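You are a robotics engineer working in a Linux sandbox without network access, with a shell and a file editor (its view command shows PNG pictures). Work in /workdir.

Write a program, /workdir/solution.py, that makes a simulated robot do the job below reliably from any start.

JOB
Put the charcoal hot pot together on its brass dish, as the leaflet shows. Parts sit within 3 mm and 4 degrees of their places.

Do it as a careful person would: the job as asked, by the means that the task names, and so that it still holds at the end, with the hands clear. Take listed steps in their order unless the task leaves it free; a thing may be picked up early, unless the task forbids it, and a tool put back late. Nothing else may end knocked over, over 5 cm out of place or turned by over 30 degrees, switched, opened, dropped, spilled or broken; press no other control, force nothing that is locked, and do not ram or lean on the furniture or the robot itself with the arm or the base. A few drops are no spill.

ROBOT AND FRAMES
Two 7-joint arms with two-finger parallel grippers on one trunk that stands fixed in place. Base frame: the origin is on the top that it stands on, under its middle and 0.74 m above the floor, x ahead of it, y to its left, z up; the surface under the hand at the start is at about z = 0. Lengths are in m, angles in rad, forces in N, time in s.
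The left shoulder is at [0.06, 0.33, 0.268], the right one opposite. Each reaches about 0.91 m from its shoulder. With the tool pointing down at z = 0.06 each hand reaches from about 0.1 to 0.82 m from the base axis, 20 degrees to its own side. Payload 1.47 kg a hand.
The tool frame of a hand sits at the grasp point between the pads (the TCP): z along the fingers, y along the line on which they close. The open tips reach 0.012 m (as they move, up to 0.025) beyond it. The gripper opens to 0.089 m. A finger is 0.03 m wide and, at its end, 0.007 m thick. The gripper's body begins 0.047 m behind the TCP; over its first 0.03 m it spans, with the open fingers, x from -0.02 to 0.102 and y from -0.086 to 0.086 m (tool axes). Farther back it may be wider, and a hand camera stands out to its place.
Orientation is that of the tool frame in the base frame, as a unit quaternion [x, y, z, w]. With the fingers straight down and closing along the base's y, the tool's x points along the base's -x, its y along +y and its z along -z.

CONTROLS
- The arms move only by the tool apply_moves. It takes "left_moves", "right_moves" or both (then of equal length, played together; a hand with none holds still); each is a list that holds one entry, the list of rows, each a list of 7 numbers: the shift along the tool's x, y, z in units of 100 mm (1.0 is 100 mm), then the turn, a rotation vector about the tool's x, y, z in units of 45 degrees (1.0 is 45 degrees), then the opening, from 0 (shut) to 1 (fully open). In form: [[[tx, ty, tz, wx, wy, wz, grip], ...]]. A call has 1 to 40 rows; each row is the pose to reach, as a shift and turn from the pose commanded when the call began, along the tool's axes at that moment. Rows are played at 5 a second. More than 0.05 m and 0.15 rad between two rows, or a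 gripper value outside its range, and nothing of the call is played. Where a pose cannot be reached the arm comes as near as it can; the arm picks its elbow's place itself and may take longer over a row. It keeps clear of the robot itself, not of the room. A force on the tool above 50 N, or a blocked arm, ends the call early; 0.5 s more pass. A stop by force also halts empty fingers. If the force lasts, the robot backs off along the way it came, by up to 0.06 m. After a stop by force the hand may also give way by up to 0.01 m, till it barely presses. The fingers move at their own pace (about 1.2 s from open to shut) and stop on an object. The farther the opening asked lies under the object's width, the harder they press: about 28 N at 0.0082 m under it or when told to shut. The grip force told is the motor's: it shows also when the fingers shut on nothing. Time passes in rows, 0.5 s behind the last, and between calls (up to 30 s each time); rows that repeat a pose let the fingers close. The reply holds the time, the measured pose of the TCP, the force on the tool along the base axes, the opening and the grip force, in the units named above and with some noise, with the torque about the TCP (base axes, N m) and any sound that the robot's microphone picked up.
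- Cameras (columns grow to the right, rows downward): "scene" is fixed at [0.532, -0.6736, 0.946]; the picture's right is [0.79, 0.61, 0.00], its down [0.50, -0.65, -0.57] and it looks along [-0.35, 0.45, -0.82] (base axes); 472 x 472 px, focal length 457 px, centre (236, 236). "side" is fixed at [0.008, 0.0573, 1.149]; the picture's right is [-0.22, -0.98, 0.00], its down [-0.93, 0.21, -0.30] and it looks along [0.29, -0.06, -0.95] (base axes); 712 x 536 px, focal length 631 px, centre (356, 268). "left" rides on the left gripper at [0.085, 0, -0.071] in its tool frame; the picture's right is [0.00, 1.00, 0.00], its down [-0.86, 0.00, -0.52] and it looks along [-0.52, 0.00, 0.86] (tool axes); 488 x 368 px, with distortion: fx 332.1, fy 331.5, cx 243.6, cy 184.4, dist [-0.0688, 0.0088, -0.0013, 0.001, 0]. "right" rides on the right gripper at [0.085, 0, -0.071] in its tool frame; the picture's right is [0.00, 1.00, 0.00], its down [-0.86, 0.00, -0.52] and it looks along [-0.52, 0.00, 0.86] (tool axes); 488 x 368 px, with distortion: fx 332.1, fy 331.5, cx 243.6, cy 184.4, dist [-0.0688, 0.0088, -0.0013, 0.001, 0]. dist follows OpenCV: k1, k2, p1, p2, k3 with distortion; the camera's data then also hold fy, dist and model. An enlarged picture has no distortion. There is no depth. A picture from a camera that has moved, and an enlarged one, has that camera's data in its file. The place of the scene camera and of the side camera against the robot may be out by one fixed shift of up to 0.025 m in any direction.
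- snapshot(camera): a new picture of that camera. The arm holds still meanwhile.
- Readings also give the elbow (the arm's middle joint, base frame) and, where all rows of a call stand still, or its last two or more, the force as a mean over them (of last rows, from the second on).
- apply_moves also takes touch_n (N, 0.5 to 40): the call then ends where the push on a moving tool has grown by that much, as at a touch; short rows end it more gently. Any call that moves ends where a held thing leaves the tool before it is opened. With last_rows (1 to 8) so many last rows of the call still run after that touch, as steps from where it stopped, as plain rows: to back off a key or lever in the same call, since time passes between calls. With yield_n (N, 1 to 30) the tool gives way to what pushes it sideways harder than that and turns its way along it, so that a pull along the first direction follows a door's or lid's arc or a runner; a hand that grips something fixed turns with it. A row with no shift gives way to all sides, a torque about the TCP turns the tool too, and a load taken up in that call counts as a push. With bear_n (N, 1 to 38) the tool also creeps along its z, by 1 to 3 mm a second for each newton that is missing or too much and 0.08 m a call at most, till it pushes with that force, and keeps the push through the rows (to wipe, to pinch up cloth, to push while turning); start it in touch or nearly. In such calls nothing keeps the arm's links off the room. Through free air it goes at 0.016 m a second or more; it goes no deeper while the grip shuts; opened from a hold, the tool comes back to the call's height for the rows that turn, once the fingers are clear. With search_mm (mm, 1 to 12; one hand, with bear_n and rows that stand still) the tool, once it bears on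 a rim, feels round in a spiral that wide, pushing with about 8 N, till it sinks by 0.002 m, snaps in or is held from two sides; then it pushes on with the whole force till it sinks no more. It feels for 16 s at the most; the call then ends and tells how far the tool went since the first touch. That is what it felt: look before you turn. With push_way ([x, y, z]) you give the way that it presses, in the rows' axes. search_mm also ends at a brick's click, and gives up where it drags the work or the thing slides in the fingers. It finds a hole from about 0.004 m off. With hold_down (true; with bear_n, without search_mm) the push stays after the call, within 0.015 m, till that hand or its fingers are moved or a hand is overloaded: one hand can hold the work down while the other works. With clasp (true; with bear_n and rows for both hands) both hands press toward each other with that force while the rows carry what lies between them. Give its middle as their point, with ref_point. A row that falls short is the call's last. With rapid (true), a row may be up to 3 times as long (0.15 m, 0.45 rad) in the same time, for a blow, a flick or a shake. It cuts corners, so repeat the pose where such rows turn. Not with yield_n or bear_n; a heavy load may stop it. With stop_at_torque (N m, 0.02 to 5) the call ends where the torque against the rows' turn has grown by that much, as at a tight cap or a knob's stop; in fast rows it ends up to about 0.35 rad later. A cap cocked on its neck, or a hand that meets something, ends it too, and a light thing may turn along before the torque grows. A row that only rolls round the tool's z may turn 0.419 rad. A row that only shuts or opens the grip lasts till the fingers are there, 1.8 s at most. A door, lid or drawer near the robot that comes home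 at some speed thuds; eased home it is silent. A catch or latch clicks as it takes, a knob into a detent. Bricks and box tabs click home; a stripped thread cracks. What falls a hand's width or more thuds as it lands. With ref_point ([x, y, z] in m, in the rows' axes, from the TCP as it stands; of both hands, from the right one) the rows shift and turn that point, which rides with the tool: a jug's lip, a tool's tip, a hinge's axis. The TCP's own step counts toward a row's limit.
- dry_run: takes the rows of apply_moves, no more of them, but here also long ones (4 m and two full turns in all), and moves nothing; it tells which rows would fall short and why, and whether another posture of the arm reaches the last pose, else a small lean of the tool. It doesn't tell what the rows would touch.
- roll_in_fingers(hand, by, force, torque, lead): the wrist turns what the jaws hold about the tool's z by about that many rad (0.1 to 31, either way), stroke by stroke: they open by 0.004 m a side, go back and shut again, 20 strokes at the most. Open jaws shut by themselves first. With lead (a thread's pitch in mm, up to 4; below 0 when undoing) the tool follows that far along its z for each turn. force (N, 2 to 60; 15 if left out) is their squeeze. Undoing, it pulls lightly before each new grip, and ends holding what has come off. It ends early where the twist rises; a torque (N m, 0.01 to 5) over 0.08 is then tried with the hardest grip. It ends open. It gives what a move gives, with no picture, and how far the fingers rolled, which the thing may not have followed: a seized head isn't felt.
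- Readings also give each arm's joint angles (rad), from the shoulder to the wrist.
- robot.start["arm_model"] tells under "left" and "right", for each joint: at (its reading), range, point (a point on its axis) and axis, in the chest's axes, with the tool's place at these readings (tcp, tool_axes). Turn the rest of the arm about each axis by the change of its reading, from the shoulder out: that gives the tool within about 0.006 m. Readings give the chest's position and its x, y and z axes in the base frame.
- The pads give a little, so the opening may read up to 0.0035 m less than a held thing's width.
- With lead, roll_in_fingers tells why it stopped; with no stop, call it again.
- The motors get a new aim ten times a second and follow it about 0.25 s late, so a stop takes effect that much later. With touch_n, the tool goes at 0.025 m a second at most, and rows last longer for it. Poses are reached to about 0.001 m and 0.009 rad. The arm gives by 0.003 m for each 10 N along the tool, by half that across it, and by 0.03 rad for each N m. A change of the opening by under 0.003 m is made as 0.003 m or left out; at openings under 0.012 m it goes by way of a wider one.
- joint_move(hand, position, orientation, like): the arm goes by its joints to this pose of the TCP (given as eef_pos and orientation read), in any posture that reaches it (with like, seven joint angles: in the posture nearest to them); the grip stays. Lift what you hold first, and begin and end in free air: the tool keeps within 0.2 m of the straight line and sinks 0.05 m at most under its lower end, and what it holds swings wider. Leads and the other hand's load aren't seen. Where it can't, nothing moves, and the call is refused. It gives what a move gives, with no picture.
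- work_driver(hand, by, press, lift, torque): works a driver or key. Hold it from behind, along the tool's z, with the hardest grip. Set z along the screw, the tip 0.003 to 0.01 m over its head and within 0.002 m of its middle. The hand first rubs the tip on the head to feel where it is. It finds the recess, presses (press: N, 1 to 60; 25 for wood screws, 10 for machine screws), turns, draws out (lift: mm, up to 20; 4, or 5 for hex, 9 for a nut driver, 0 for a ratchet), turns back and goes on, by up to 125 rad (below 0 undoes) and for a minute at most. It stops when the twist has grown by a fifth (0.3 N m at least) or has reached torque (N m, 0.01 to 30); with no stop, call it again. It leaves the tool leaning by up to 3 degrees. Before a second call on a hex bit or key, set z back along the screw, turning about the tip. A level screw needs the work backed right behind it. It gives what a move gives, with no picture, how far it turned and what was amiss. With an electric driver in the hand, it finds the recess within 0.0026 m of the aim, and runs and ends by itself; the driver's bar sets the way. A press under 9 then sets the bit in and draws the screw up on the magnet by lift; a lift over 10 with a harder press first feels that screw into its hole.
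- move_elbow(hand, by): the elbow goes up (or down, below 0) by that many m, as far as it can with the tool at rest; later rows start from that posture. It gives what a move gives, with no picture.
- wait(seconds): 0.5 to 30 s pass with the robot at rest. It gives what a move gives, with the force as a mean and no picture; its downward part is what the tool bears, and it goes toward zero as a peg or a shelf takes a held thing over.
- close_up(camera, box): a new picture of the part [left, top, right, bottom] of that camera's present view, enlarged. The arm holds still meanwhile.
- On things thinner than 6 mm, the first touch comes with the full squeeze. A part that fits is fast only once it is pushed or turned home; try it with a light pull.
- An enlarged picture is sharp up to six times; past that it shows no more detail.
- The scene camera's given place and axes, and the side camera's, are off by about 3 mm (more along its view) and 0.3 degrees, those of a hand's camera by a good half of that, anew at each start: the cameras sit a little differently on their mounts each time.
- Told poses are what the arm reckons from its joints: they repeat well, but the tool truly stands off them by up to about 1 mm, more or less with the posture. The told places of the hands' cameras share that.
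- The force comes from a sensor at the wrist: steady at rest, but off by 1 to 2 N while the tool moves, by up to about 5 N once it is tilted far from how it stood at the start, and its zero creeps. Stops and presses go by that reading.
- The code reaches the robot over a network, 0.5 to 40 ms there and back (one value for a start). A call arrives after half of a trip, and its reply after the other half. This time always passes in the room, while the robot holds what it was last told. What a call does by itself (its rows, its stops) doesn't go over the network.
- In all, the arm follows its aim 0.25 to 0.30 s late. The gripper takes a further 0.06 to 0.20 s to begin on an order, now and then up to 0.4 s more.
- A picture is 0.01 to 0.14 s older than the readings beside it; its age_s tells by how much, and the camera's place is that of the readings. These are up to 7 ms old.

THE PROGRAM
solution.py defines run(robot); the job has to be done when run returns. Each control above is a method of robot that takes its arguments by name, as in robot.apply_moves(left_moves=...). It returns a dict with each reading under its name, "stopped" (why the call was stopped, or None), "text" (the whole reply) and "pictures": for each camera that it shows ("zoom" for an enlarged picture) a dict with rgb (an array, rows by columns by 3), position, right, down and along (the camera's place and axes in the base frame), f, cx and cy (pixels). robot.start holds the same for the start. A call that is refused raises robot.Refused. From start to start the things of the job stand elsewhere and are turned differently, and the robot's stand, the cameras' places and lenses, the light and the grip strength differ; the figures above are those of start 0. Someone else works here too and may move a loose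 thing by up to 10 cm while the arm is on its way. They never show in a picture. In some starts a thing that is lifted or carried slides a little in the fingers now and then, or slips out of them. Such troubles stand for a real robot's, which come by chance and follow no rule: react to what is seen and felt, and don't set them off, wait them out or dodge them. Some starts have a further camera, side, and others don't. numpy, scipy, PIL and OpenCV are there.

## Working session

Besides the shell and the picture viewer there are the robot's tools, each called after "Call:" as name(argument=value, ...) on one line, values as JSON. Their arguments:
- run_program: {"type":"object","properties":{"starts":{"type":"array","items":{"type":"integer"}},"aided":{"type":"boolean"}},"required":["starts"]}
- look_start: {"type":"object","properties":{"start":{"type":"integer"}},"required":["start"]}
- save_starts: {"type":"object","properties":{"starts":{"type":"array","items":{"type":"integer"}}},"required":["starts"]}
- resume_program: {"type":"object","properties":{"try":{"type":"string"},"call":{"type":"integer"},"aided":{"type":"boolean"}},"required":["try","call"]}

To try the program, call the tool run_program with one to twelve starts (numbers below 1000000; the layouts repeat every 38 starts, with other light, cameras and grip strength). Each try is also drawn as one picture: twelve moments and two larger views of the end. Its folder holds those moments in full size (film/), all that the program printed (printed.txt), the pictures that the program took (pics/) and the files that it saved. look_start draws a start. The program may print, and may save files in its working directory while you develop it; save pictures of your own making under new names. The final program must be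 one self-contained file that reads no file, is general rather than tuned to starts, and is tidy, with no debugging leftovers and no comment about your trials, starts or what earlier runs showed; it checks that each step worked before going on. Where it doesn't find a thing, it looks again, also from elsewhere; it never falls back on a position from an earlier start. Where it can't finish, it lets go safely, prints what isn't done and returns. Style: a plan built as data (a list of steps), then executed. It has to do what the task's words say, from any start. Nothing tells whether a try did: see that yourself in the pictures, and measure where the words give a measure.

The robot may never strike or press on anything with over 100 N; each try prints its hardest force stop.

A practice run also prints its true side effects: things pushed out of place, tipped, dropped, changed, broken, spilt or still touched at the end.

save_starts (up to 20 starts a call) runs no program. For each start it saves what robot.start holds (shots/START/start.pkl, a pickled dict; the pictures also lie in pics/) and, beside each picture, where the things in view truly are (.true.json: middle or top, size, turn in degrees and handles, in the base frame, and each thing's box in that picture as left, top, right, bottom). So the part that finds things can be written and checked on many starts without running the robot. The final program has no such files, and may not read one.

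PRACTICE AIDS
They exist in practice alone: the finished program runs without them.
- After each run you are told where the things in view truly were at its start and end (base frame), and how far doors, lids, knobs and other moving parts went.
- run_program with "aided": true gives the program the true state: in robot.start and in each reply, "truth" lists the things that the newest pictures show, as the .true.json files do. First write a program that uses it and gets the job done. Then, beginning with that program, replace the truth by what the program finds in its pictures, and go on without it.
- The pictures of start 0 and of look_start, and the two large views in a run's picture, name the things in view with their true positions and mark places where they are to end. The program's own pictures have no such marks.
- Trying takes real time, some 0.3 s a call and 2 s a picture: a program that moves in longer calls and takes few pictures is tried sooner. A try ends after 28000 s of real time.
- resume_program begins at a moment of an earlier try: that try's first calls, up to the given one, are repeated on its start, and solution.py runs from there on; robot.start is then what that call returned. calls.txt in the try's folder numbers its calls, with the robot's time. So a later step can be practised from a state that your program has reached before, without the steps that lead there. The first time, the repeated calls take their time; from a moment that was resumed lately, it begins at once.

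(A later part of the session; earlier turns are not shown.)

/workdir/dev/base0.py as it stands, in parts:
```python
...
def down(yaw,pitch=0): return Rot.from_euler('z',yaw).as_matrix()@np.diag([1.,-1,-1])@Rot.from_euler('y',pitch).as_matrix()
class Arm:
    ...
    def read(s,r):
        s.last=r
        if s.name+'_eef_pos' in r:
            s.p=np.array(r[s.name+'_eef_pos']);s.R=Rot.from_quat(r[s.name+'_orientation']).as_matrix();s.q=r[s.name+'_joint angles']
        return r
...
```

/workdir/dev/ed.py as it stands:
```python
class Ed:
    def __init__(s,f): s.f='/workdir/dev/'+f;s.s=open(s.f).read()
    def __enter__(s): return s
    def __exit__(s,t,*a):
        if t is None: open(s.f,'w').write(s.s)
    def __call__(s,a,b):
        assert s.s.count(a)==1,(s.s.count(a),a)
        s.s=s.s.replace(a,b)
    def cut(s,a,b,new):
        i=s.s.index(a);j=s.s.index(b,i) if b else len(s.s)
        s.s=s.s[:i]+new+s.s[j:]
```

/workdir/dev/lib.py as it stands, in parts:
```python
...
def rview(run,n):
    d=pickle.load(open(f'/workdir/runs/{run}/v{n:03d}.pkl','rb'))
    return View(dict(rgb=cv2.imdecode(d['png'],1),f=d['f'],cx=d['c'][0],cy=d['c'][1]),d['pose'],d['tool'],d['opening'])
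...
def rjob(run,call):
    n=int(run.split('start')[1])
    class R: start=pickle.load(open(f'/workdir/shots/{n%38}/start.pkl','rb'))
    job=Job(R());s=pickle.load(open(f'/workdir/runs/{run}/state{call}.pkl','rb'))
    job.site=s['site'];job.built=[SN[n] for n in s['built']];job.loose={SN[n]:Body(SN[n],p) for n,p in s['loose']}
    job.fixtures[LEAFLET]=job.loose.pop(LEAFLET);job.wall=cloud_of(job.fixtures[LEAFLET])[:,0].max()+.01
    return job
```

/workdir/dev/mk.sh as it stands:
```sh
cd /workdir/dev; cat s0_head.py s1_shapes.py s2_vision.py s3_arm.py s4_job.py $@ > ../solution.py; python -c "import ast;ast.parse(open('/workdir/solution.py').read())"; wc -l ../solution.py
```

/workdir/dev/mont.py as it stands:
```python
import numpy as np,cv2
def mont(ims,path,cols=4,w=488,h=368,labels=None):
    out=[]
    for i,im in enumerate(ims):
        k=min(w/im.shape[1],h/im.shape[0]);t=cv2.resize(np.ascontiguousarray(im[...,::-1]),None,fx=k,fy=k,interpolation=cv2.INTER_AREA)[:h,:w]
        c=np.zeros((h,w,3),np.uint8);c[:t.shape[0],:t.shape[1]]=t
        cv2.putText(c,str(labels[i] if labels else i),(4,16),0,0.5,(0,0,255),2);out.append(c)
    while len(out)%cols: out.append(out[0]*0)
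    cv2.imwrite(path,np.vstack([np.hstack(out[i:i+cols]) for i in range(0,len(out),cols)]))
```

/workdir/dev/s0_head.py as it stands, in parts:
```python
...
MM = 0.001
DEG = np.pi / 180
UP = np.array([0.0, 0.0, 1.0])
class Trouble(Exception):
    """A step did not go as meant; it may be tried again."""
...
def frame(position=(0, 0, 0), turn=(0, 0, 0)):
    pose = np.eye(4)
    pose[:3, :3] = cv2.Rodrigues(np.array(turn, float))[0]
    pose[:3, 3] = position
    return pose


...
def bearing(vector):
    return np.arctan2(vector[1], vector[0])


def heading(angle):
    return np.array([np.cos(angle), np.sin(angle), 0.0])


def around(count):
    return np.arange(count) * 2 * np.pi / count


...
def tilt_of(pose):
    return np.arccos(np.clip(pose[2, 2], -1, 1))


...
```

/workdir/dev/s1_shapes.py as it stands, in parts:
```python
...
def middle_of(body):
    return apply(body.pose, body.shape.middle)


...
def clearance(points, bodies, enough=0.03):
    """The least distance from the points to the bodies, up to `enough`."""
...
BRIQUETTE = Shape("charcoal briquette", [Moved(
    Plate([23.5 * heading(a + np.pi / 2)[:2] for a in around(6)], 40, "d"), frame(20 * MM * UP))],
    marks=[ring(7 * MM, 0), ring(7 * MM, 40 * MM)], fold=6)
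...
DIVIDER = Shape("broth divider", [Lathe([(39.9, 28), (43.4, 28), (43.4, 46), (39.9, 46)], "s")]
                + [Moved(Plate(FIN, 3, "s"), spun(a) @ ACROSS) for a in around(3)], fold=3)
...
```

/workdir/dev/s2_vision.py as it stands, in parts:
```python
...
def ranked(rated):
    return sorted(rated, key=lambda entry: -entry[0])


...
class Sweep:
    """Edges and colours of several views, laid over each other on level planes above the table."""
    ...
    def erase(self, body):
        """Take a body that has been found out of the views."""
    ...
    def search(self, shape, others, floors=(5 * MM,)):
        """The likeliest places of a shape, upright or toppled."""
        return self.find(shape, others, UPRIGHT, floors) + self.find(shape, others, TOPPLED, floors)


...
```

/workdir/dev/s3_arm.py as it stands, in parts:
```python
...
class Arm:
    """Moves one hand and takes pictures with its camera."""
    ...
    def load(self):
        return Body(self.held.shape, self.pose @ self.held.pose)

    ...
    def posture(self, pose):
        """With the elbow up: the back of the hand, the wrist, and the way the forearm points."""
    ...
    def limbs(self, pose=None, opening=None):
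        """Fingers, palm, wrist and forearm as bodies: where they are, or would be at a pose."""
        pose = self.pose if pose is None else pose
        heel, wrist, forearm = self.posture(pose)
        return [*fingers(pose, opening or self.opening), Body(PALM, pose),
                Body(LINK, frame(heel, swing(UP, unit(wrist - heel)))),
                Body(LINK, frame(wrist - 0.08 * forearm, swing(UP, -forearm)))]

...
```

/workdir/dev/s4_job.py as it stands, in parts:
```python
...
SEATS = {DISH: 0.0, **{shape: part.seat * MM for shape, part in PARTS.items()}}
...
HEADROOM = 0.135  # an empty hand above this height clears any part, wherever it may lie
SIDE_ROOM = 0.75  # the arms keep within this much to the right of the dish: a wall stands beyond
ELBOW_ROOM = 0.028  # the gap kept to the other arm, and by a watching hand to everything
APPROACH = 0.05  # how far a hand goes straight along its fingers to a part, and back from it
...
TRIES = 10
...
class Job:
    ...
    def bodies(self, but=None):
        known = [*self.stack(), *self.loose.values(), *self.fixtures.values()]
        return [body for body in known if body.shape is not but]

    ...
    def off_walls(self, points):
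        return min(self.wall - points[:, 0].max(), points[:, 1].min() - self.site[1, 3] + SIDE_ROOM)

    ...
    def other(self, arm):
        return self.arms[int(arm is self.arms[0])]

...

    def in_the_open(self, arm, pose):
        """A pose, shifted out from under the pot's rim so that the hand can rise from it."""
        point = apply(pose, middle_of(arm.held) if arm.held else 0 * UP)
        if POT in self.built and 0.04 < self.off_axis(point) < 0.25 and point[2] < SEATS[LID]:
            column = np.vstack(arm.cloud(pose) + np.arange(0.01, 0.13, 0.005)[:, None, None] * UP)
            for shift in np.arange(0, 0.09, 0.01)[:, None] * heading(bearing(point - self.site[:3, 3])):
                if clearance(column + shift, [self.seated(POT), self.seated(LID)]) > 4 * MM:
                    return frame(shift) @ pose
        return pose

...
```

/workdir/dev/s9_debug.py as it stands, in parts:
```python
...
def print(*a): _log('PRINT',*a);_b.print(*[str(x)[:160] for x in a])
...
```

```bash
cd /workdir/runs && sed -n 325,365p 030_start165/calls.txt | cut -c1-330; python -c "
import pickle
s=pickle.load(open('/workdir/shots/13/start.pkl','rb'));print(s['arm_model']['right']);print(s['chest position'])"
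```

```text
325 660.7 s apply_moves
326 662.3 s apply_moves
327 662.4 s close_up
328 662.4 s close_up
329 666.5 s dry_run
330 669.1 s apply_moves
331 669.1 s close_up
332 670.1 s dry_run
333 674.8 s apply_moves
334 677.9 s apply_moves
335 677.9 s close_up
336 678.1 s dry_run
337 681.0 s apply_moves
338 681.1 s close_up
339 688.3 s dry_run
340 690.4 s apply_moves
341 694.7 s apply_moves
342 697.5 s apply_moves
343 702.1 s apply_moves
344 703.6 s apply_moves
345 708.2 s apply_moves
346 710.2 s apply_moves
347 712.4 s apply_moves
348 712.5 s dry_run
349 717.1 s apply_moves
350 718.6 s apply_moves
351 718.7 s close_up
352 719.7 s dry_run
353 724.1 s apply_moves
354 724.2 s close_up
355 724.4 s dry_run
356 727.3 s apply_moves
357 728.5 s move_elbow
358 728.5 s close_up
359 736.8 s dry_run
360 741.4 s apply_moves
361 744.6 s apply_moves
362 744.6 s close_up
363 744.7 s close_up
364 749.8 s dry_run
365 752.0 s apply_moves
{'at': [0.39636, 0.26756, 0.30194, 1.67255, -0.08447, 1.21405, -2.42409], 'range': [[-3.05433, 3.05433], [-2.02458, 2.05949], [-3.05433, 3.05433], [-0.05236, 3.15905], [-3.05433, 3.05433], [-1.65806, 3.10669], [-3.05433, 3.05433]], 'point': [[0.06, -0.33, 0.0], [0.06, -0.33, 0.0], [0.1315, -0.3001, 0.2826], [0.17, -0.267, 0.2694], [0.4364, -0.0432, 0.2222], [0.4364, -0.0432, 0.2222], [0.4937, 0.0068, 0.1252]], 'axis': [[0.0, 0.0, 1.0], [-0.3861, 0.9225, 0.0], [0.2439, 0.1021, 0.9644], [-0.6331, 0.7701, 0.0786], [0.7061, 0.6161, -0.3491], [-0.6576, 0.7533, -0.0005], [0.0005, -0.0002, -1.0]], 'slides': [False, False, False, False, False, False, False], 'tcp': [0.4938, 0.0067, -0.0246], 'tool_axes': [[-1.0, -0.0001, -0.0005], [-0.0001, 1.0, -0.0002], [0.0005, -0.0002, -1.0]]}
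[-0.0, 0.0, 0.268]
```

```bash
cd /workdir && cat > solution.py <<'EOF'
import cv2
def run(robot):
    r=robot.wait(seconds=0.5)
    for k in r:
        if k.startswith(('left','right')): print(k,r[k])
    for c in ('scene','side','left'):
        try:
            p=robot.snapshot(camera=c)['pictures'][c]
            cv2.imwrite(f'blk_{c}.png',p['rgb'][...,::-1])
        except Exception as e: print(c,e)
EOF
sed -n 299,330p runs/030_start165/log.txt | cut -c1-200
```

```text
 940.8 c437   grip right 0.024 0.0239
 949.0 c440    fit#138 broth divider ['r117'] q 0.67 n 176 moved [-0.1 -0.2 -0.1] [ 0. -0.  0.] 0.6s
 952.4 c441   feel None left [0.3 0.6 0.5] F [-0.6, 0.4, -0.1] None
 954.1 c442   grip right 0 0.0027
 955.5 c444    fit#139 broth divider ['r118'] q 0.59 n 105 moved [0.5 0.7 1.1] [-0.3  0.1 -0.2] 2.9s
 965.5 c446 PRINT fit the broth divider: TEST DROP broth divider at [-0.001 -0.001  0.198]
 967.2 c447   grip right 0 0.0
 968.9 c448   grip right 0.014 0.0141
 968.9 c449    SHORT [[0.3684, 0.282, 0.2469, 1.033, 1.011, 0.272, 0.464, -0.223, 1.676, -0.969]]
 979.0 c452   park right [ 0.38 -0.56  0.01  2.32 -0.12  1.11  0.43]
 985.2 c454   park left [-0.19 -0.13 -0.63  1.91  0.15  1.14 -0.86]
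 991.6 c458    fit#140 copper pot ['l119'] q 0.61 n 570 moved [-0.1 -0.1 -0.4] [ 0.1 -0.1  0. ] 2.2s
1009.8 c468    fit#141 broth divider ['l120', 'l121'] q 0.42 n 596 moved [0.3 3.3 0.9] [ 0.5  0.2 -2.4] 5.7s
1009.8 c468    fit#142 broth divider ['l120', 'l121'] q 0.24 n 492 moved [-4.1  0.5 10.9] [-2.8  2.3 -1.8] 5.6s
1009.8 c468  located broth divider [401.3 234.3  71.6] tilt 0.3 yaw -104.6 [401.3 234.1  94.6]
1009.8 c469  grasp left pitch 0 [ 0.33 -0.44  0.12 -1.91  0.01 -0.  ] [ 0.41 -0.23  0.12  0.27 -0.   -0.  ] tilt 0
1024.7 c470   grip left 0.024 0.0239
1031.3 c473    fit#143 broth divider ['l122'] q 0.60 n 111 moved [ 0.3 -0.5  0. ] [0.  0.  0.1] 2.1s
1036.1 c474   feel None left [-0.1 -0.7  0.9] F [-0.4, 0.2, 0.5] None
1037.9 c475   grip left 0 0.0027
1039.3 c477    fit#144 broth divider ['l123'] q 0.47 n 91 moved [-1.  -0.3  1.1] [ 0.7 -0.2  0.2] 2.1s
1050.4 c481    fit#145 broth divider ['r124'] q 0.76 n 399 moved [-0.5 -0.8 -1.8] [ 0.3 -1.   0.1] 1.6s
1050.4 c481    fit#146 copper pot ['r124'] q 0.75 n 596 moved [-0.6 -0.1 -0.2] [-0. -0.  0.] 1.2s
1050.4 c481    fit#147 broth divider ['l125'] q 0.58 n 109 moved [ 0.7  0.5 -0.2] [-0.1 -0.1  0.1] 2.6s
1050.4 c481    fit#148 copper pot ['l125'] q 0.71 n 498 moved [-0.7  0.6 -0. ] [-0.  -0.   0.1] 1.3s
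1050.4 c481   relate broth divider [-1.000e-01 -1.000e-01  1.164e+02] tilt 1.1 yaw -120.3
1062.3 c483   feel None left [ 0.1  1.2 -0.1] F [-0.5, 0.6, -1.3] None
1062.3 c485    fit#149 broth divider ['r126'] q 0.77 n 311 moved [ 0.1 -1.1  0.4] [ 0.2 -0.   0.1] 1.5s
1062.3 c485    fit#150 copper pot ['r126'] q 0.74 n 507 moved [ 0.1 -0.4 -0.2] [-0.  -0.1 -0. ] 1.5s
1062.3 c485    fit#151 broth divider ['l127'] q 0.55 n 112 moved [0.8 0.9 0.7] [-0.4  0.6 -0. ] 1.8s
1062.3 c485    fit#152 copper pot ['l127'] q 0.70 n 355 moved [-0.   1.  -0.5] [-0.  -0.   0.1] 0.9s
1062.3 c485   relate broth divider [-0.7  1.4 42. ] tilt 0.0 yaw -119.9
```

Call:
resume_program(try="030_start165", call=341)

```text
start 165: the program ran to its end; ended at 696 s after 4 calls; force stops 0; side effects: none; picture: runs/031_start165/film.png
truly, at the start (base frame, m): brass dish middle [0.4, 0.234, 0.01], turned -1.0 degrees; ash pan middle [0.182, 0.385, 0.019], turned 176.0 degrees; brass fire stand middle [0.272, 0.609, 0.041], turned -176.0 degrees; iron grate middle [0.137, 0.072, 0.015], turned 135.0 degrees; charcoal briquette middle [0.304, 0.391, 0.03], turned -155.0 degrees; copper hot pot middle [0.501, 0.6, 0.07], turned 173.0 degrees; broth divider middle [0.192, -0.14, 0.031], turned -143.0 degrees; copper ring lid middle [0.42, -0.236, 0.032], turned 67.0 degrees; chimney pipe middle [0.485, 0.412, 0.036], turned 147.0 degrees; damper cap middle [0.393, 0.056, 0.027], turned -26.0 degrees; white board middle [0.363, 0.54, 0.005], turned -90.0 degrees; cream board middle [0.347, -0.081, 0.005], turned -89.0 degrees; hot pot leaflet middle [0.638, 0.23, 0.133], turned -90.0 degrees
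truly, at the end (base frame, m): brass dish middle [0.4, 0.234, 0.01], turned -1.0 degrees; ash pan middle [0.401, 0.234, 0.018], turned 109.0 degrees; brass fire stand middle [0.4, 0.233, 0.036], turned 152.0 degrees; copper hot pot middle [0.401, 0.233, 0.117], turned 152.0 degrees; broth divider middle [0.192, -0.14, 0.031], turned -143.0 degrees; copper ring lid middle [0.42, -0.236, 0.032], turned 67.0 degrees; chimney pipe middle [0.485, 0.412, 0.036], turned 147.0 degrees; damper cap middle [0.393, 0.056, 0.027], turned -26.0 degrees; cream board middle [0.347, -0.081, 0.005], turned -89.0 degrees; white board middle [0.363, 0.54, 0.005], turned -90.0 degrees; hot pot leaflet middle [0.638, 0.23, 0.133], turned -90.0 degrees
left_eef_pos [0.4608, 0.4562, 0.3431]
left_orientation [0.76, 0.581, -0.231, 0.178]
left_ft_force [-0.8, 0.3, -0.2]
left_mean force [-0.77, 0.36, -0.16]
left_wrist_torque [-0.04, -0.08, 0.07]
left_opening 0.0888
left_grasp_force 0.1
left_joint angles [0.063, 0.154, -0.681, 1.593, 0.478, 1.887, 0.717]
left_elbow [0.1469, 0.3581, 0.551]
right_eef_pos [0.1979, -0.1548, 0.1622]
right_orientation [0.527, 0.849, 0.023, 0.035]
right_ft_force [-0.6, 0.1, 0.0]
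right_mean force [-0.61, 0.16, -0.13]
right_wrist_torque [-0.02, -0.09, 0.0]
right_opening 0.0239
right_grasp_force 0.0
right_joint angles [0.862, -0.958, 0.11, 2.964, 0.026, 1.082, -1.115]
right_elbow [-0.0811, -0.4851, 0.4789]
```

```bash
cd /workdir/runs/031_start165 && ls . pics film; python -c "
import cv2,numpy as np,glob
ims=[cv2.imread(f) for f in sorted(glob.glob('blk_*.png'))]
ims=[cv2.resize(i,None,fx=620/i.shape[0],fy=620/i.shape[0]) for i in ims]
cv2.imwrite('/tmp/blk.png',np.hstack(ims[1:]))"
```

```text
.:
blk_left.png
blk_scene.png
blk_side.png
calls.txt
film
film.png
pics
printed.txt
solution.py

film:
00_0s.png
01_30s.png
02_63s.png
03_94s.png
04_125s.png
05_169s.png
06_228s.png
07_291s.png
08_368s.png
09_480s.png
10_626s.png
11_696s.png

pics:
389_scene.json
389_scene.png
390_side.json
390_side.png
391_left.json
391_left.png
```

View /tmp/blk.png

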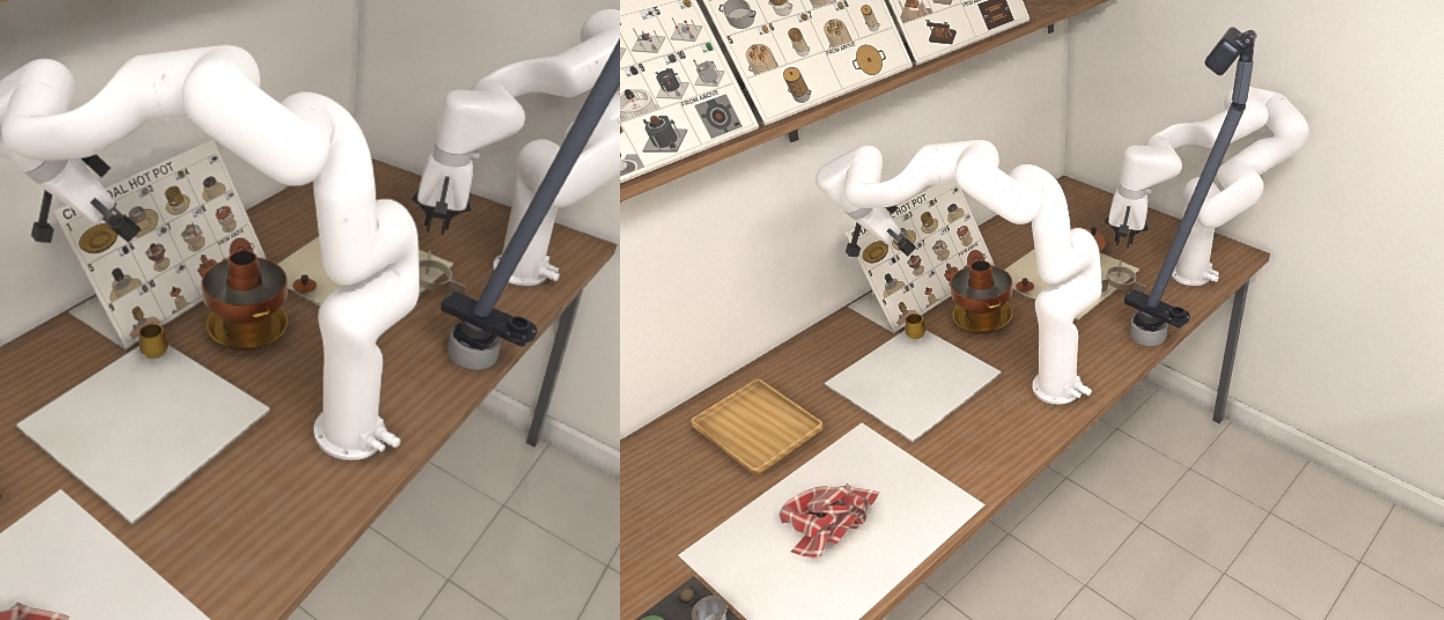

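```bash
cd /workdir/dev && cat > e1.py <<'EOF'
from lib import *
class R: start=pickle.load(open('/workdir/shots/13/start.pkl','rb'))
arm=Arm(R(),'right')
def elbow(pose):
    _,wrist,f=arm.posture(pose);s=np.arctan2(f[2],f@heading(bearing(wrist-arm.shoulder)))+.22
    h=heading(bearing(wrist-arm.shoulder))
    return wrist-arm.FOREARM*(np.cos(s)*h+np.sin(s)*UP), wrist-arm.FOREARM*h
print(elbow(frame([0.1979,-0.1548,0.1622],Rotation.from_quat([0.527,0.849,0.023,0.035]).as_rotvec())))
for d in sorted(glob.glob('/workdir/runs/0[23]*')):
    st=sorted(glob.glob(d+'/state*.pkl'))
    if len(st)<3: continue
    y=pickle.load(open(st[-1],'rb'))['site'][1,3]
    if y<.1: continue
    out=[]
    for f in sorted(glob.glob(d+'/v*.pkl'))[8:]:
        t=pickle.load(open(f,'rb'))['tool']
        if t[1,3]<y-.03:
            a,b=elbow(t);out.append((round(y-a[1],3),round(y-b[1],3),int(f[-7:-4])))
    print(d[14:],round(y,3),[tuple(map(float,o)) for o in sorted(out)[::-1][:3]])
# the table's right end in the side picture
c=json.load(open('/workdir/runs/031_start165/pics/390_side.json'));print(c)
EOF
python e1.py; cat t4.py
```

```text
(array([-0.05926679, -0.50045676,  0.48136337]), array([-0.064109  , -0.50737728,  0.40482585]))
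020_start1 0.119 [(0.56, 0.571, 48.0), (0.542, 0.556, 118.0), (0.53, 0.537, 47.0)]
022_start39 0.119 [(0.561, 0.572, 48.0), (0.53, 0.538, 47.0), (0.493, 0.493, 19.0)]
022_start51 0.234 [(0.674, 0.682, 88.0), (0.646, 0.652, 87.0), (0.638, 0.696, 89.0)]
024_start77 0.12 [(0.562, 0.573, 48.0), (0.531, 0.539, 47.0), (0.494, 0.494, 19.0)]
024_start89 0.234 [(0.606, 0.607, 20.0), (0.593, 0.621, 60.0), (0.59, 0.618, 64.0)]
025_start89 0.234 [(0.676, 0.683, 36.0), (0.647, 0.653, 35.0), (0.638, 0.696, 37.0)]
026_start115 0.12 [(0.563, 0.573, 67.0), (0.561, 0.572, 62.0), (0.531, 0.539, 66.0)]
026_start127 0.234 [(0.674, 0.682, 109.0), (0.647, 0.653, 108.0), (0.641, 0.662, 63.0)]
028_start153 0.119 [(0.561, 0.572, 48.0), (0.53, 0.539, 47.0), (0.494, 0.494, 19.0)]
029_start165 0.233 [(0.618, 0.639, 79.0), (0.605, 0.605, 20.0), (0.575, 0.575, 19.0)]
030_start165 0.233 [(0.675, 0.683, 114.0), (0.675, 0.683, 96.0), (0.675, 0.682, 104.0)]
{'position': [-0.9047, 1.63, 1.468], 'right': [-0.7748, -0.6323, 0.0], 'down': [-0.3803, 0.466, -0.7989], 'along': [0.5051, -0.619, -0.6014], 'f': 736.3, 'cx': 356.0, 'cy': 268.0, 'age_s': 0.106}
from lib import *
from types import SimpleNamespace as NS
Arm.can_follow=lambda *a:True
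S={}
def play(arm,poses,**k):
    P=[arm.pose]+poses;S['rows']+=len(poses)
    d=max(length((inverse(a)@b)[:3,3]) for a,b in zip(P,P[1:]));r=max(length(turn_of(inverse(a)@b)) for a,b in zip(P,P[1:]))
    if d>.05 or r>.15: S['ev'].append(f'ROW {d:.3f} {r:.3f}')
    bad=sum(arm.strain(p)==np.inf for p in poses)
    if bad: S['ev'].append(f"{S['at']}:strain{arm.name[0]}{bad}")
    c=clearance(np.vstack([arm.cloud(p) for p in poses[::2]]),job.other(arm).limbs(),.1);S['arm']=min(S['arm'],c)
    arm.pose=poses[-1];arm.opening=arm.asked_opening or S['w']
Arm.play=play;Arm.raise_elbow=lambda a:0
Arm.look=lambda a,p=None:NS(fingers=[])
import lib;lib.best_fit=lambda b,*a:(1,b)
Job.relate=lambda j,b,*a:b
_pk=Job.park
def park(j,a): S['ev'].append(f"{S['at']}:park{a.name[0]}");_pk(j,a)
Job.park=park
for n in map(int,sys.argv[1:]):
    class R: start=pickle.load(open(f'../shots/{n}/start.pkl','rb'))
    T={t['name']:t for f in glob.glob(f'/workdir/shots/{n}/pics/*.true.json') for t in (lambda T:T['things'] if isinstance(T,dict) else T)(json.load(open(f)))}
    if 'brass dish' not in T: print(n,'no dish');continue
    job=Job(R());job.built=[DISH];S.update(rows=0,ev=[],arm=1,at='cal');t=time.time()
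    job.site=frame((*T['brass dish']['centre'][:2],0),(0,0,n*1.3));job.loose={s:tbody(T[NT[s]]) for s in EASIEST_FIRST if NT[s] in T}
    if 'hot pot leaflet' in T: job.fixtures[LEAFLET]=Body(LEAFLET,frame((*T['hot pot leaflet']['centre'][:2],0),(0,0,(T['hot pot leaflet']['yaw']+90)*DEG))@frame((-.0965,0,0)))
    for a in job.arms: _pk(job,a)
    for a in job.arms:
        k=len(job.look_round(a,job.seated(DISH)))
        if k<3: S['ev'].append(f'round{a.name[0]}{k}')
    for s,part in PARTS.items():
        S['at']=s.name.split()[-1];S['w']=part.grips[0].width
        if s in job.loose:
          try:
            b=job.loose[s];m=middle_of(b)
            k=len(job.look_at(job.arm_for(m),m,.25+.7*s.height))
            if k<2: S['ev'].append(f"{S['at']}:look{k}")
            goals=[job.seated(s).pose@spun(t) for t in around(s.fold or 12)]
            arm,goal=job.pick(b,part.grips[:1],lambda g:goals)
            job.insert(arm,goal);job.let_go(arm);job.side_views()
          except Trouble as e: S['ev'].append(f"{S['at']}:{e}");[setattr(a,'held',None) for a in job.arms]
          job.loose.pop(s,None)
        job.built.append(s);job.tried.clear()
    print(n,job.site[:2,3].round(2),len(T),'rows',S['rows'],'arm gap',round(S['arm']*1000),S['ev'],round(time.time()-t),flush=True)
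```

```bash
cd /workdir/dev && mkdir -p bak030 && cp s[0-4]_*.py bak030/ && python - <<'EOF'
from ed import Ed
with Ed('s0_head.py') as e:
    e('''class NoGrasp(Trouble):''','''class NotFound(Trouble):
    """A search of the whole table has not turned a thing up."""


class NoGrasp(Trouble):''')
with Ed('s4_job.py') as e:
    e('TRIES = 10\n','TRIES, SEARCHES = 10, 3  # how often a step is tried, and the whole table searched for it\n')
    e('raise Trouble(f"the {shape.name} is nowhere to be seen")','raise NotFound(f"the {shape.name} is nowhere to be seen")')
    e('raise Trouble("the brass dish is nowhere to be seen")','raise NotFound("the brass dish is nowhere to be seen")')
    e('''    for attempt in range(TRIES):
        try:
            if attempt:
''','''    troubles = []
    while len(troubles) < TRIES and troubles.count(NotFound) < SEARCHES:
        try:
            if troubles:
''')
    e('''            print(f"{step.title}: {trouble}")
''','''            print(f"{step.title}: {trouble}")
            troubles.append(type(trouble))
''')
    e('''    def arm_for(self, point):''','''    def has_elbow_room(self, arm, pose):
        """Whether the elbow keeps off the walls: it swings back as the hand nears the arm's foot."""
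        _, wrist, _ = arm.posture(pose)
        return self.off_walls(wrist - arm.FOREARM * heading(bearing(wrist - arm.shoulder))[None]) > 0.05

    def arm_for(self, point):''')
    e('''        return (points[:, 2].min() > HEADROOM and self.off_walls(points) > ELBOW_ROOM
                and clearance(points, [*self.bodies(), *other.limbs(), other.column]) > ELBOW_ROOM)''',
'''        return (points[:, 2].min() > HEADROOM and self.off_walls(points) > BERTH
                and self.has_elbow_room(arm, pose)
                and clearance(points, [*self.bodies(), *other.limbs(), other.column]) > BERTH)''')
    e('if room < MM or height < floor + 4 * MM:','if room < MM or height < floor + 4 * MM or not self.has_elbow_room(arm, tool):')
EOF
sed -i 's/ELBOW_ROOM/BERTH/g' s4_job.py; grep -n BERTH s4_job.py
sed 's/^    if .brass dish. not in T.*/&\n    for _t in T.values():\n        if "centre" in _t: _t["centre"]=np.add(_t["centre"],(0,float(os.environ.get("DY",0)),0))/' t4.py > t4s.py
(python t4s.py 13 & DY=0.04 python t4s.py 13 & DY=0.08 python t4s.py 13 & wait)
python - <<'EOF'
import glob,json
ys={}
for f in glob.glob('/workdir/shots/*/pics/*.true.json'):
    T=json.load(open(f));T=T['things'] if isinstance(T,dict) else T
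    for t in T:
        if t['name']=='brass dish': ys[int(f.split('/')[3])]=round(t['centre'][1],2)
print(sorted(ys.items()))
EOF
```

```text
60:BERTH = 0.028  # the gap kept to the other arm, and by a watching hand to everything
162:        if clearance(swept, other.limbs()) < BERTH:
164:            if clearance(swept, other.limbs()) < BERTH / 3:
203:        return (points[:, 2].min() > HEADROOM and self.off_walls(points) > BERTH
205:                and clearance(points, [*self.bodies(), *other.limbs(), other.column]) > BERTH)
13 [0.4  0.23] 13 rows 1829 arm gap 62 ['cal:strainl3', 'divider:strainr2'] 16
13 [0.4  0.27] 13 rows 1871 arm gap 60 ['cal:strainl3'] 16
13 [0.4  0.31] 13 rows 1892 arm gap 52 ['cal:strainl3', 'divider:strainr2'] 18
[(0, -0.05), (1, 0.12), (2, -0.16), (3, -0.2), (4, -0.2), (5, 0.0), (6, -0.16), (7, -0.05), (8, -0.05), (9, -0.17), (10, -0.21), (11, -0.16), (12, -0.15), (13, 0.23), (14, -0.17), (15, -0.07), (16, -0.08), (17, -0.06), (18, -0.16), (19, -0.08), (20, -0.22), (21, -0.14), (22, -0.08), (23, -0.19), (24, -0.07), (25, -0.15)]
```

```bash
cd /workdir/dev && grep -n "TEST DROP" -A42 ../runs/030_start174/log.txt | grep -v "fit#" | cut -c1-230 | head -30; cat > e2.py <<'EOF'
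from lib import *
import lib
run='030_start174';job=rjob(run,251);others=job.bodies(but=DIVIDER)
def A(mode):
    def attitudes(shape,tilts):
        for tilt in tilts:
            for d in around(max(1, round(16 * np.sin(tilt * DEG)))):
                for t in {0:[0.],1:[d],2:[d,d+np.pi/3],4:d+around(4)/3}[mode]: yield tilt*DEG,d,t
    return attitudes
mode=int(sys.argv[1]);lib.attitudes=A(mode);p=np.array([.321,-.203])
for ns in ([83,84],[93,94]):
    sw=Sweep([rview(run,n) for n in ns],p-.18+.03,p+.18+.03);t=time.time()
    a=sw.search(DIVIDER,others,np.arange(5*MM,SEATS[DIVIDER]+.04,.02))
    for o in others: sw.erase(o)
    b=sw.search(DIVIDER,others)
    f=lambda r:[(round(float(q),2),(middle_of(b)*1000).round().astype(int).tolist(),round(tilt_of(b.pose)/DEG)) for q,b in ranked(r)[:4]]
    print(mode,ns,round(time.time()-t),'\n  on',f(a),'\n  er',f(b))
EOF
(for m in 0 1 4; do python e2.py $m > /tmp/e2_$m.txt & done; wait); cat /tmp/e2_?.txt
```

```text
188: 535.0 c272 PRINT fit the broth divider: TEST DROP broth divider at [-0.057 -0.102  0.198]
189- 536.6 c273   grip right 0 0.0
190- 538.2 c274   grip right 0.014 0.014
191- 541.0 c275   feel None left [-0.5  0.4 -0.6] F [-0.4, -0.3, 0.1] None
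192- 547.2 c277   park right [-0.16 -0.48 -0.32  2.24 -0.01  1.09 -0.47]
193- 553.3 c279   park left [ 0.16 -0.67 -0.2   2.39 -0.13  1.11  0.04]
197- 589.4 c297   sweep broth divider [(0.21, [206.0, -268.0, 88.0], 4), (0.2, [126.0, -252.0, 87.0], 5), (0.17, [421.0, -253.0, 28.0], 3)]
198- 589.4 c297   sweep broth divider [(0.41, [361.0, -81.0, 77.0], 172), (0.38, [271.0, -4.0, 161.0], 68), (0.32, [367.0, -181.0, 103.0], 91)]
199- 589.4 c297   sweep broth divider [(0.27, [307.0, -201.0, 29.0], 6), (0.16, [420.0, -253.0, 31.0], 8), (0.16, [456.0, -311.0, 34.0], 2)]
200- 589.4 c297   sweep broth divider [(0.3, [269.0, -210.0, 46.0], 65), (0.29, [306.0, -204.0, 30.0], 174), (0.24, [309.0, -190.0, 45.0], 148)]
212- 720.3 c335   sweep broth divider [(0.23, [196.0, -360.0, 103.0], 6), (0.23, [183.0, -354.0, 86.0], 1), (0.22, [129.0, -354.0, 40.0], 4)]
213- 720.3 c335   sweep broth divider [(0.28, [192.0, -354.0, 134.0], 142), (0.27, [120.0, -349.0, 54.0], 41), (0.27, [439.0, -82.0, 73.0], 91)]
214- 720.3 c335   sweep broth divider [(0.21, [107.0, -325.0, 20.0], 4), (0.2, [119.0, -349.0, 28.0], 1), (0.19, [248.0, -232.0, 26.0], 4)]
215- 720.3 c335   sweep broth divider [(0.34, [373.0, -212.0, 82.0], 68), (0.31, [388.0, -206.0, 78.0], 66), (0.28, [309.0, -177.0, 73.0], 68)]
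227- 828.1 c362   park right [-0.02 -0.52 -0.44  2.25 -0.1   1.09 -0.4 ]
228- 840.5 c369   park left [ 0.21 -0.67 -0.23  2.38 -0.16  1.12  0.05]
229- 850.6 c375   sweep broth divider [(0.31, [308.0, -108.0, 59.0], 11), (0.25, [319.0, -112.0, 89.0], 3), (0.2, [479.0, -114.0, 128.0], 2)]
230- 850.6 c375   sweep broth divider [(0.5, [549.0, -162.0, 81.0], 95), (0.39, [546.0, -274.0, 78.0], 94), (0.35, [399.0, 522.0, 87.0], 91)]
0 [83, 84] 26 
  on [(0.43, [362, -81, 77], 169), (0.41, [263, -1, 157], 68), (0.35, [273, 6, 137], 68), (0.34, [367, -181, 101], 91)] 
  er [(0.29, [268, -210, 45], 65), (0.29, [308, -196, 29], 2), (0.26, [527, -278, 84], 71), (0.25, [306, -204, 31], 173)]
0 [93, 94] 13 
  on [(0.63, [514, -102, 96], 91), (0.48, [517, -106, 139], 90), (0.45, [516, -130, 157], 92), (0.25, [459, -128, 116], 87)] 
  er [(0.32, [376, -209, 77], 69), (0.29, [353, -193, 77], 70), (0.29, [397, -206, 79], 66), (0.27, [309, -177, 74], 68)]
1 [83, 84] 19 
  on [(0.66, [307, -208, 39], 69), (0.22, [211, -274, 88], 2), (0.17, [420, -262, 51], 149), (0.17, [423, -253, 30], 2)] 
  er [(0.4, [311, -207, 45], 70), (0.37, [407, -237, 52], 114), (0.31, [308, -210, 48], 153), (0.29, [268, -210, 45], 65)]
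1 [93, 94] 10 
  on [(0.65, [514, -80, 114], 91), (0.31, [452, -31, 57], 69), (0.3, [484, -150, 81], 70), (0.29, [444, -15, 43], 69)] 
  er [(0.69, [307, -208, 39], 69), (0.22, [460, -18, 34], 4), (0.19, [247, -231, 25], 4), (0.18, [265, -227, 28], 3)]
4 [83, 84] 31 
  on [(0.66, [307, -208, 39], 69), (0.39, [263, 3, 145], 68), (0.24, [349, -103, 104], 65), (0.22, [472, -238, 71], 93)] 
  er [(0.4, [311, -207, 45], 70), (0.29, [268, -210, 45], 65), (0.28, [307, -200, 30], 3), (0.27, [461, -310, 58], 50)]
4 [93, 94] 15 
  on [(0.59, [514, -77, 119], 91), (0.43, [516, -129, 156], 92), (0.32, [454, -68, 89], 71), (0.31, [452, -31, 57], 69)] 
  er [(0.69, [307, -208, 39], 69), (0.32, [380, -209, 79], 68), (0.23, [339, -204, 23], 5), (0.22, [453, -1, 21], 5)]
```

```bash
cd /workdir/dev && python - <<'EOF'
from ed import Ed
with Ed('s2_vision.py') as e:
    e('''    for tilt in tilts:
        directions = around(max(1, round(16 * np.sin(tilt * DEG))))
        turns = around(3) / 6 if shape is BRIQUETTE else [0.0]
        yield from itertools.product([tilt * DEG], directions, turns)
''','''    """Ways for a shape to rest; a turn equal to the direction puts two knobs or two fins down."""
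    for tilt in tilts:
        for direction in around(max(1, round(16 * np.sin(tilt * DEG)))):
            for turn in around(3) / 6 if shape is BRIQUETTE else [direction]:
                yield tilt * DEG, direction, turn
''')
EOF
(python t4.py 0 & python t4.py 6 & python t4.py 1 & wait); sh mk.sh; cd ..; awk '{ if (length($0)>m) m=length($0)} END{print "max line",m}' solution.py; python -m pyflakes solution.py 2>&1 | head; python - <<'EOF'
import re,ast,collections
s=open('/workdir/solution.py').read()
c=collections.Counter(re.findall(r'[A-Za-z_]\w*',s))
t=ast.parse(s)
names=[n.name for n in ast.walk(t) if isinstance(n,(ast.FunctionDef,ast.ClassDef))]+[n.id for n in ast.walk(t) if isinstance(n,ast.Name) and isinstance(n.ctx,ast.Store)]
print('once only:',[n for n in set(names) if c[n]<2])
print([w for w in ('open(','pickle','truth','imwrite','TEST') if w in s.replace('in_the_open(','')])
EOF
cp solution.py dev/final_a.py
```

```text
1 [0.36 0.12] 14 rows 1770 arm gap 46 [] 15
0 [ 0.39 -0.05] 13 rows 1894 arm gap 34 ['cal:strainl4'] 16
6 [ 0.4  -0.16] 13 rows 1894 arm gap 36 ['cal:strainr3'] 16
1748 ../solution.py
max line 110
python3.13: No module named pyflakes
once only: []
[]
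```

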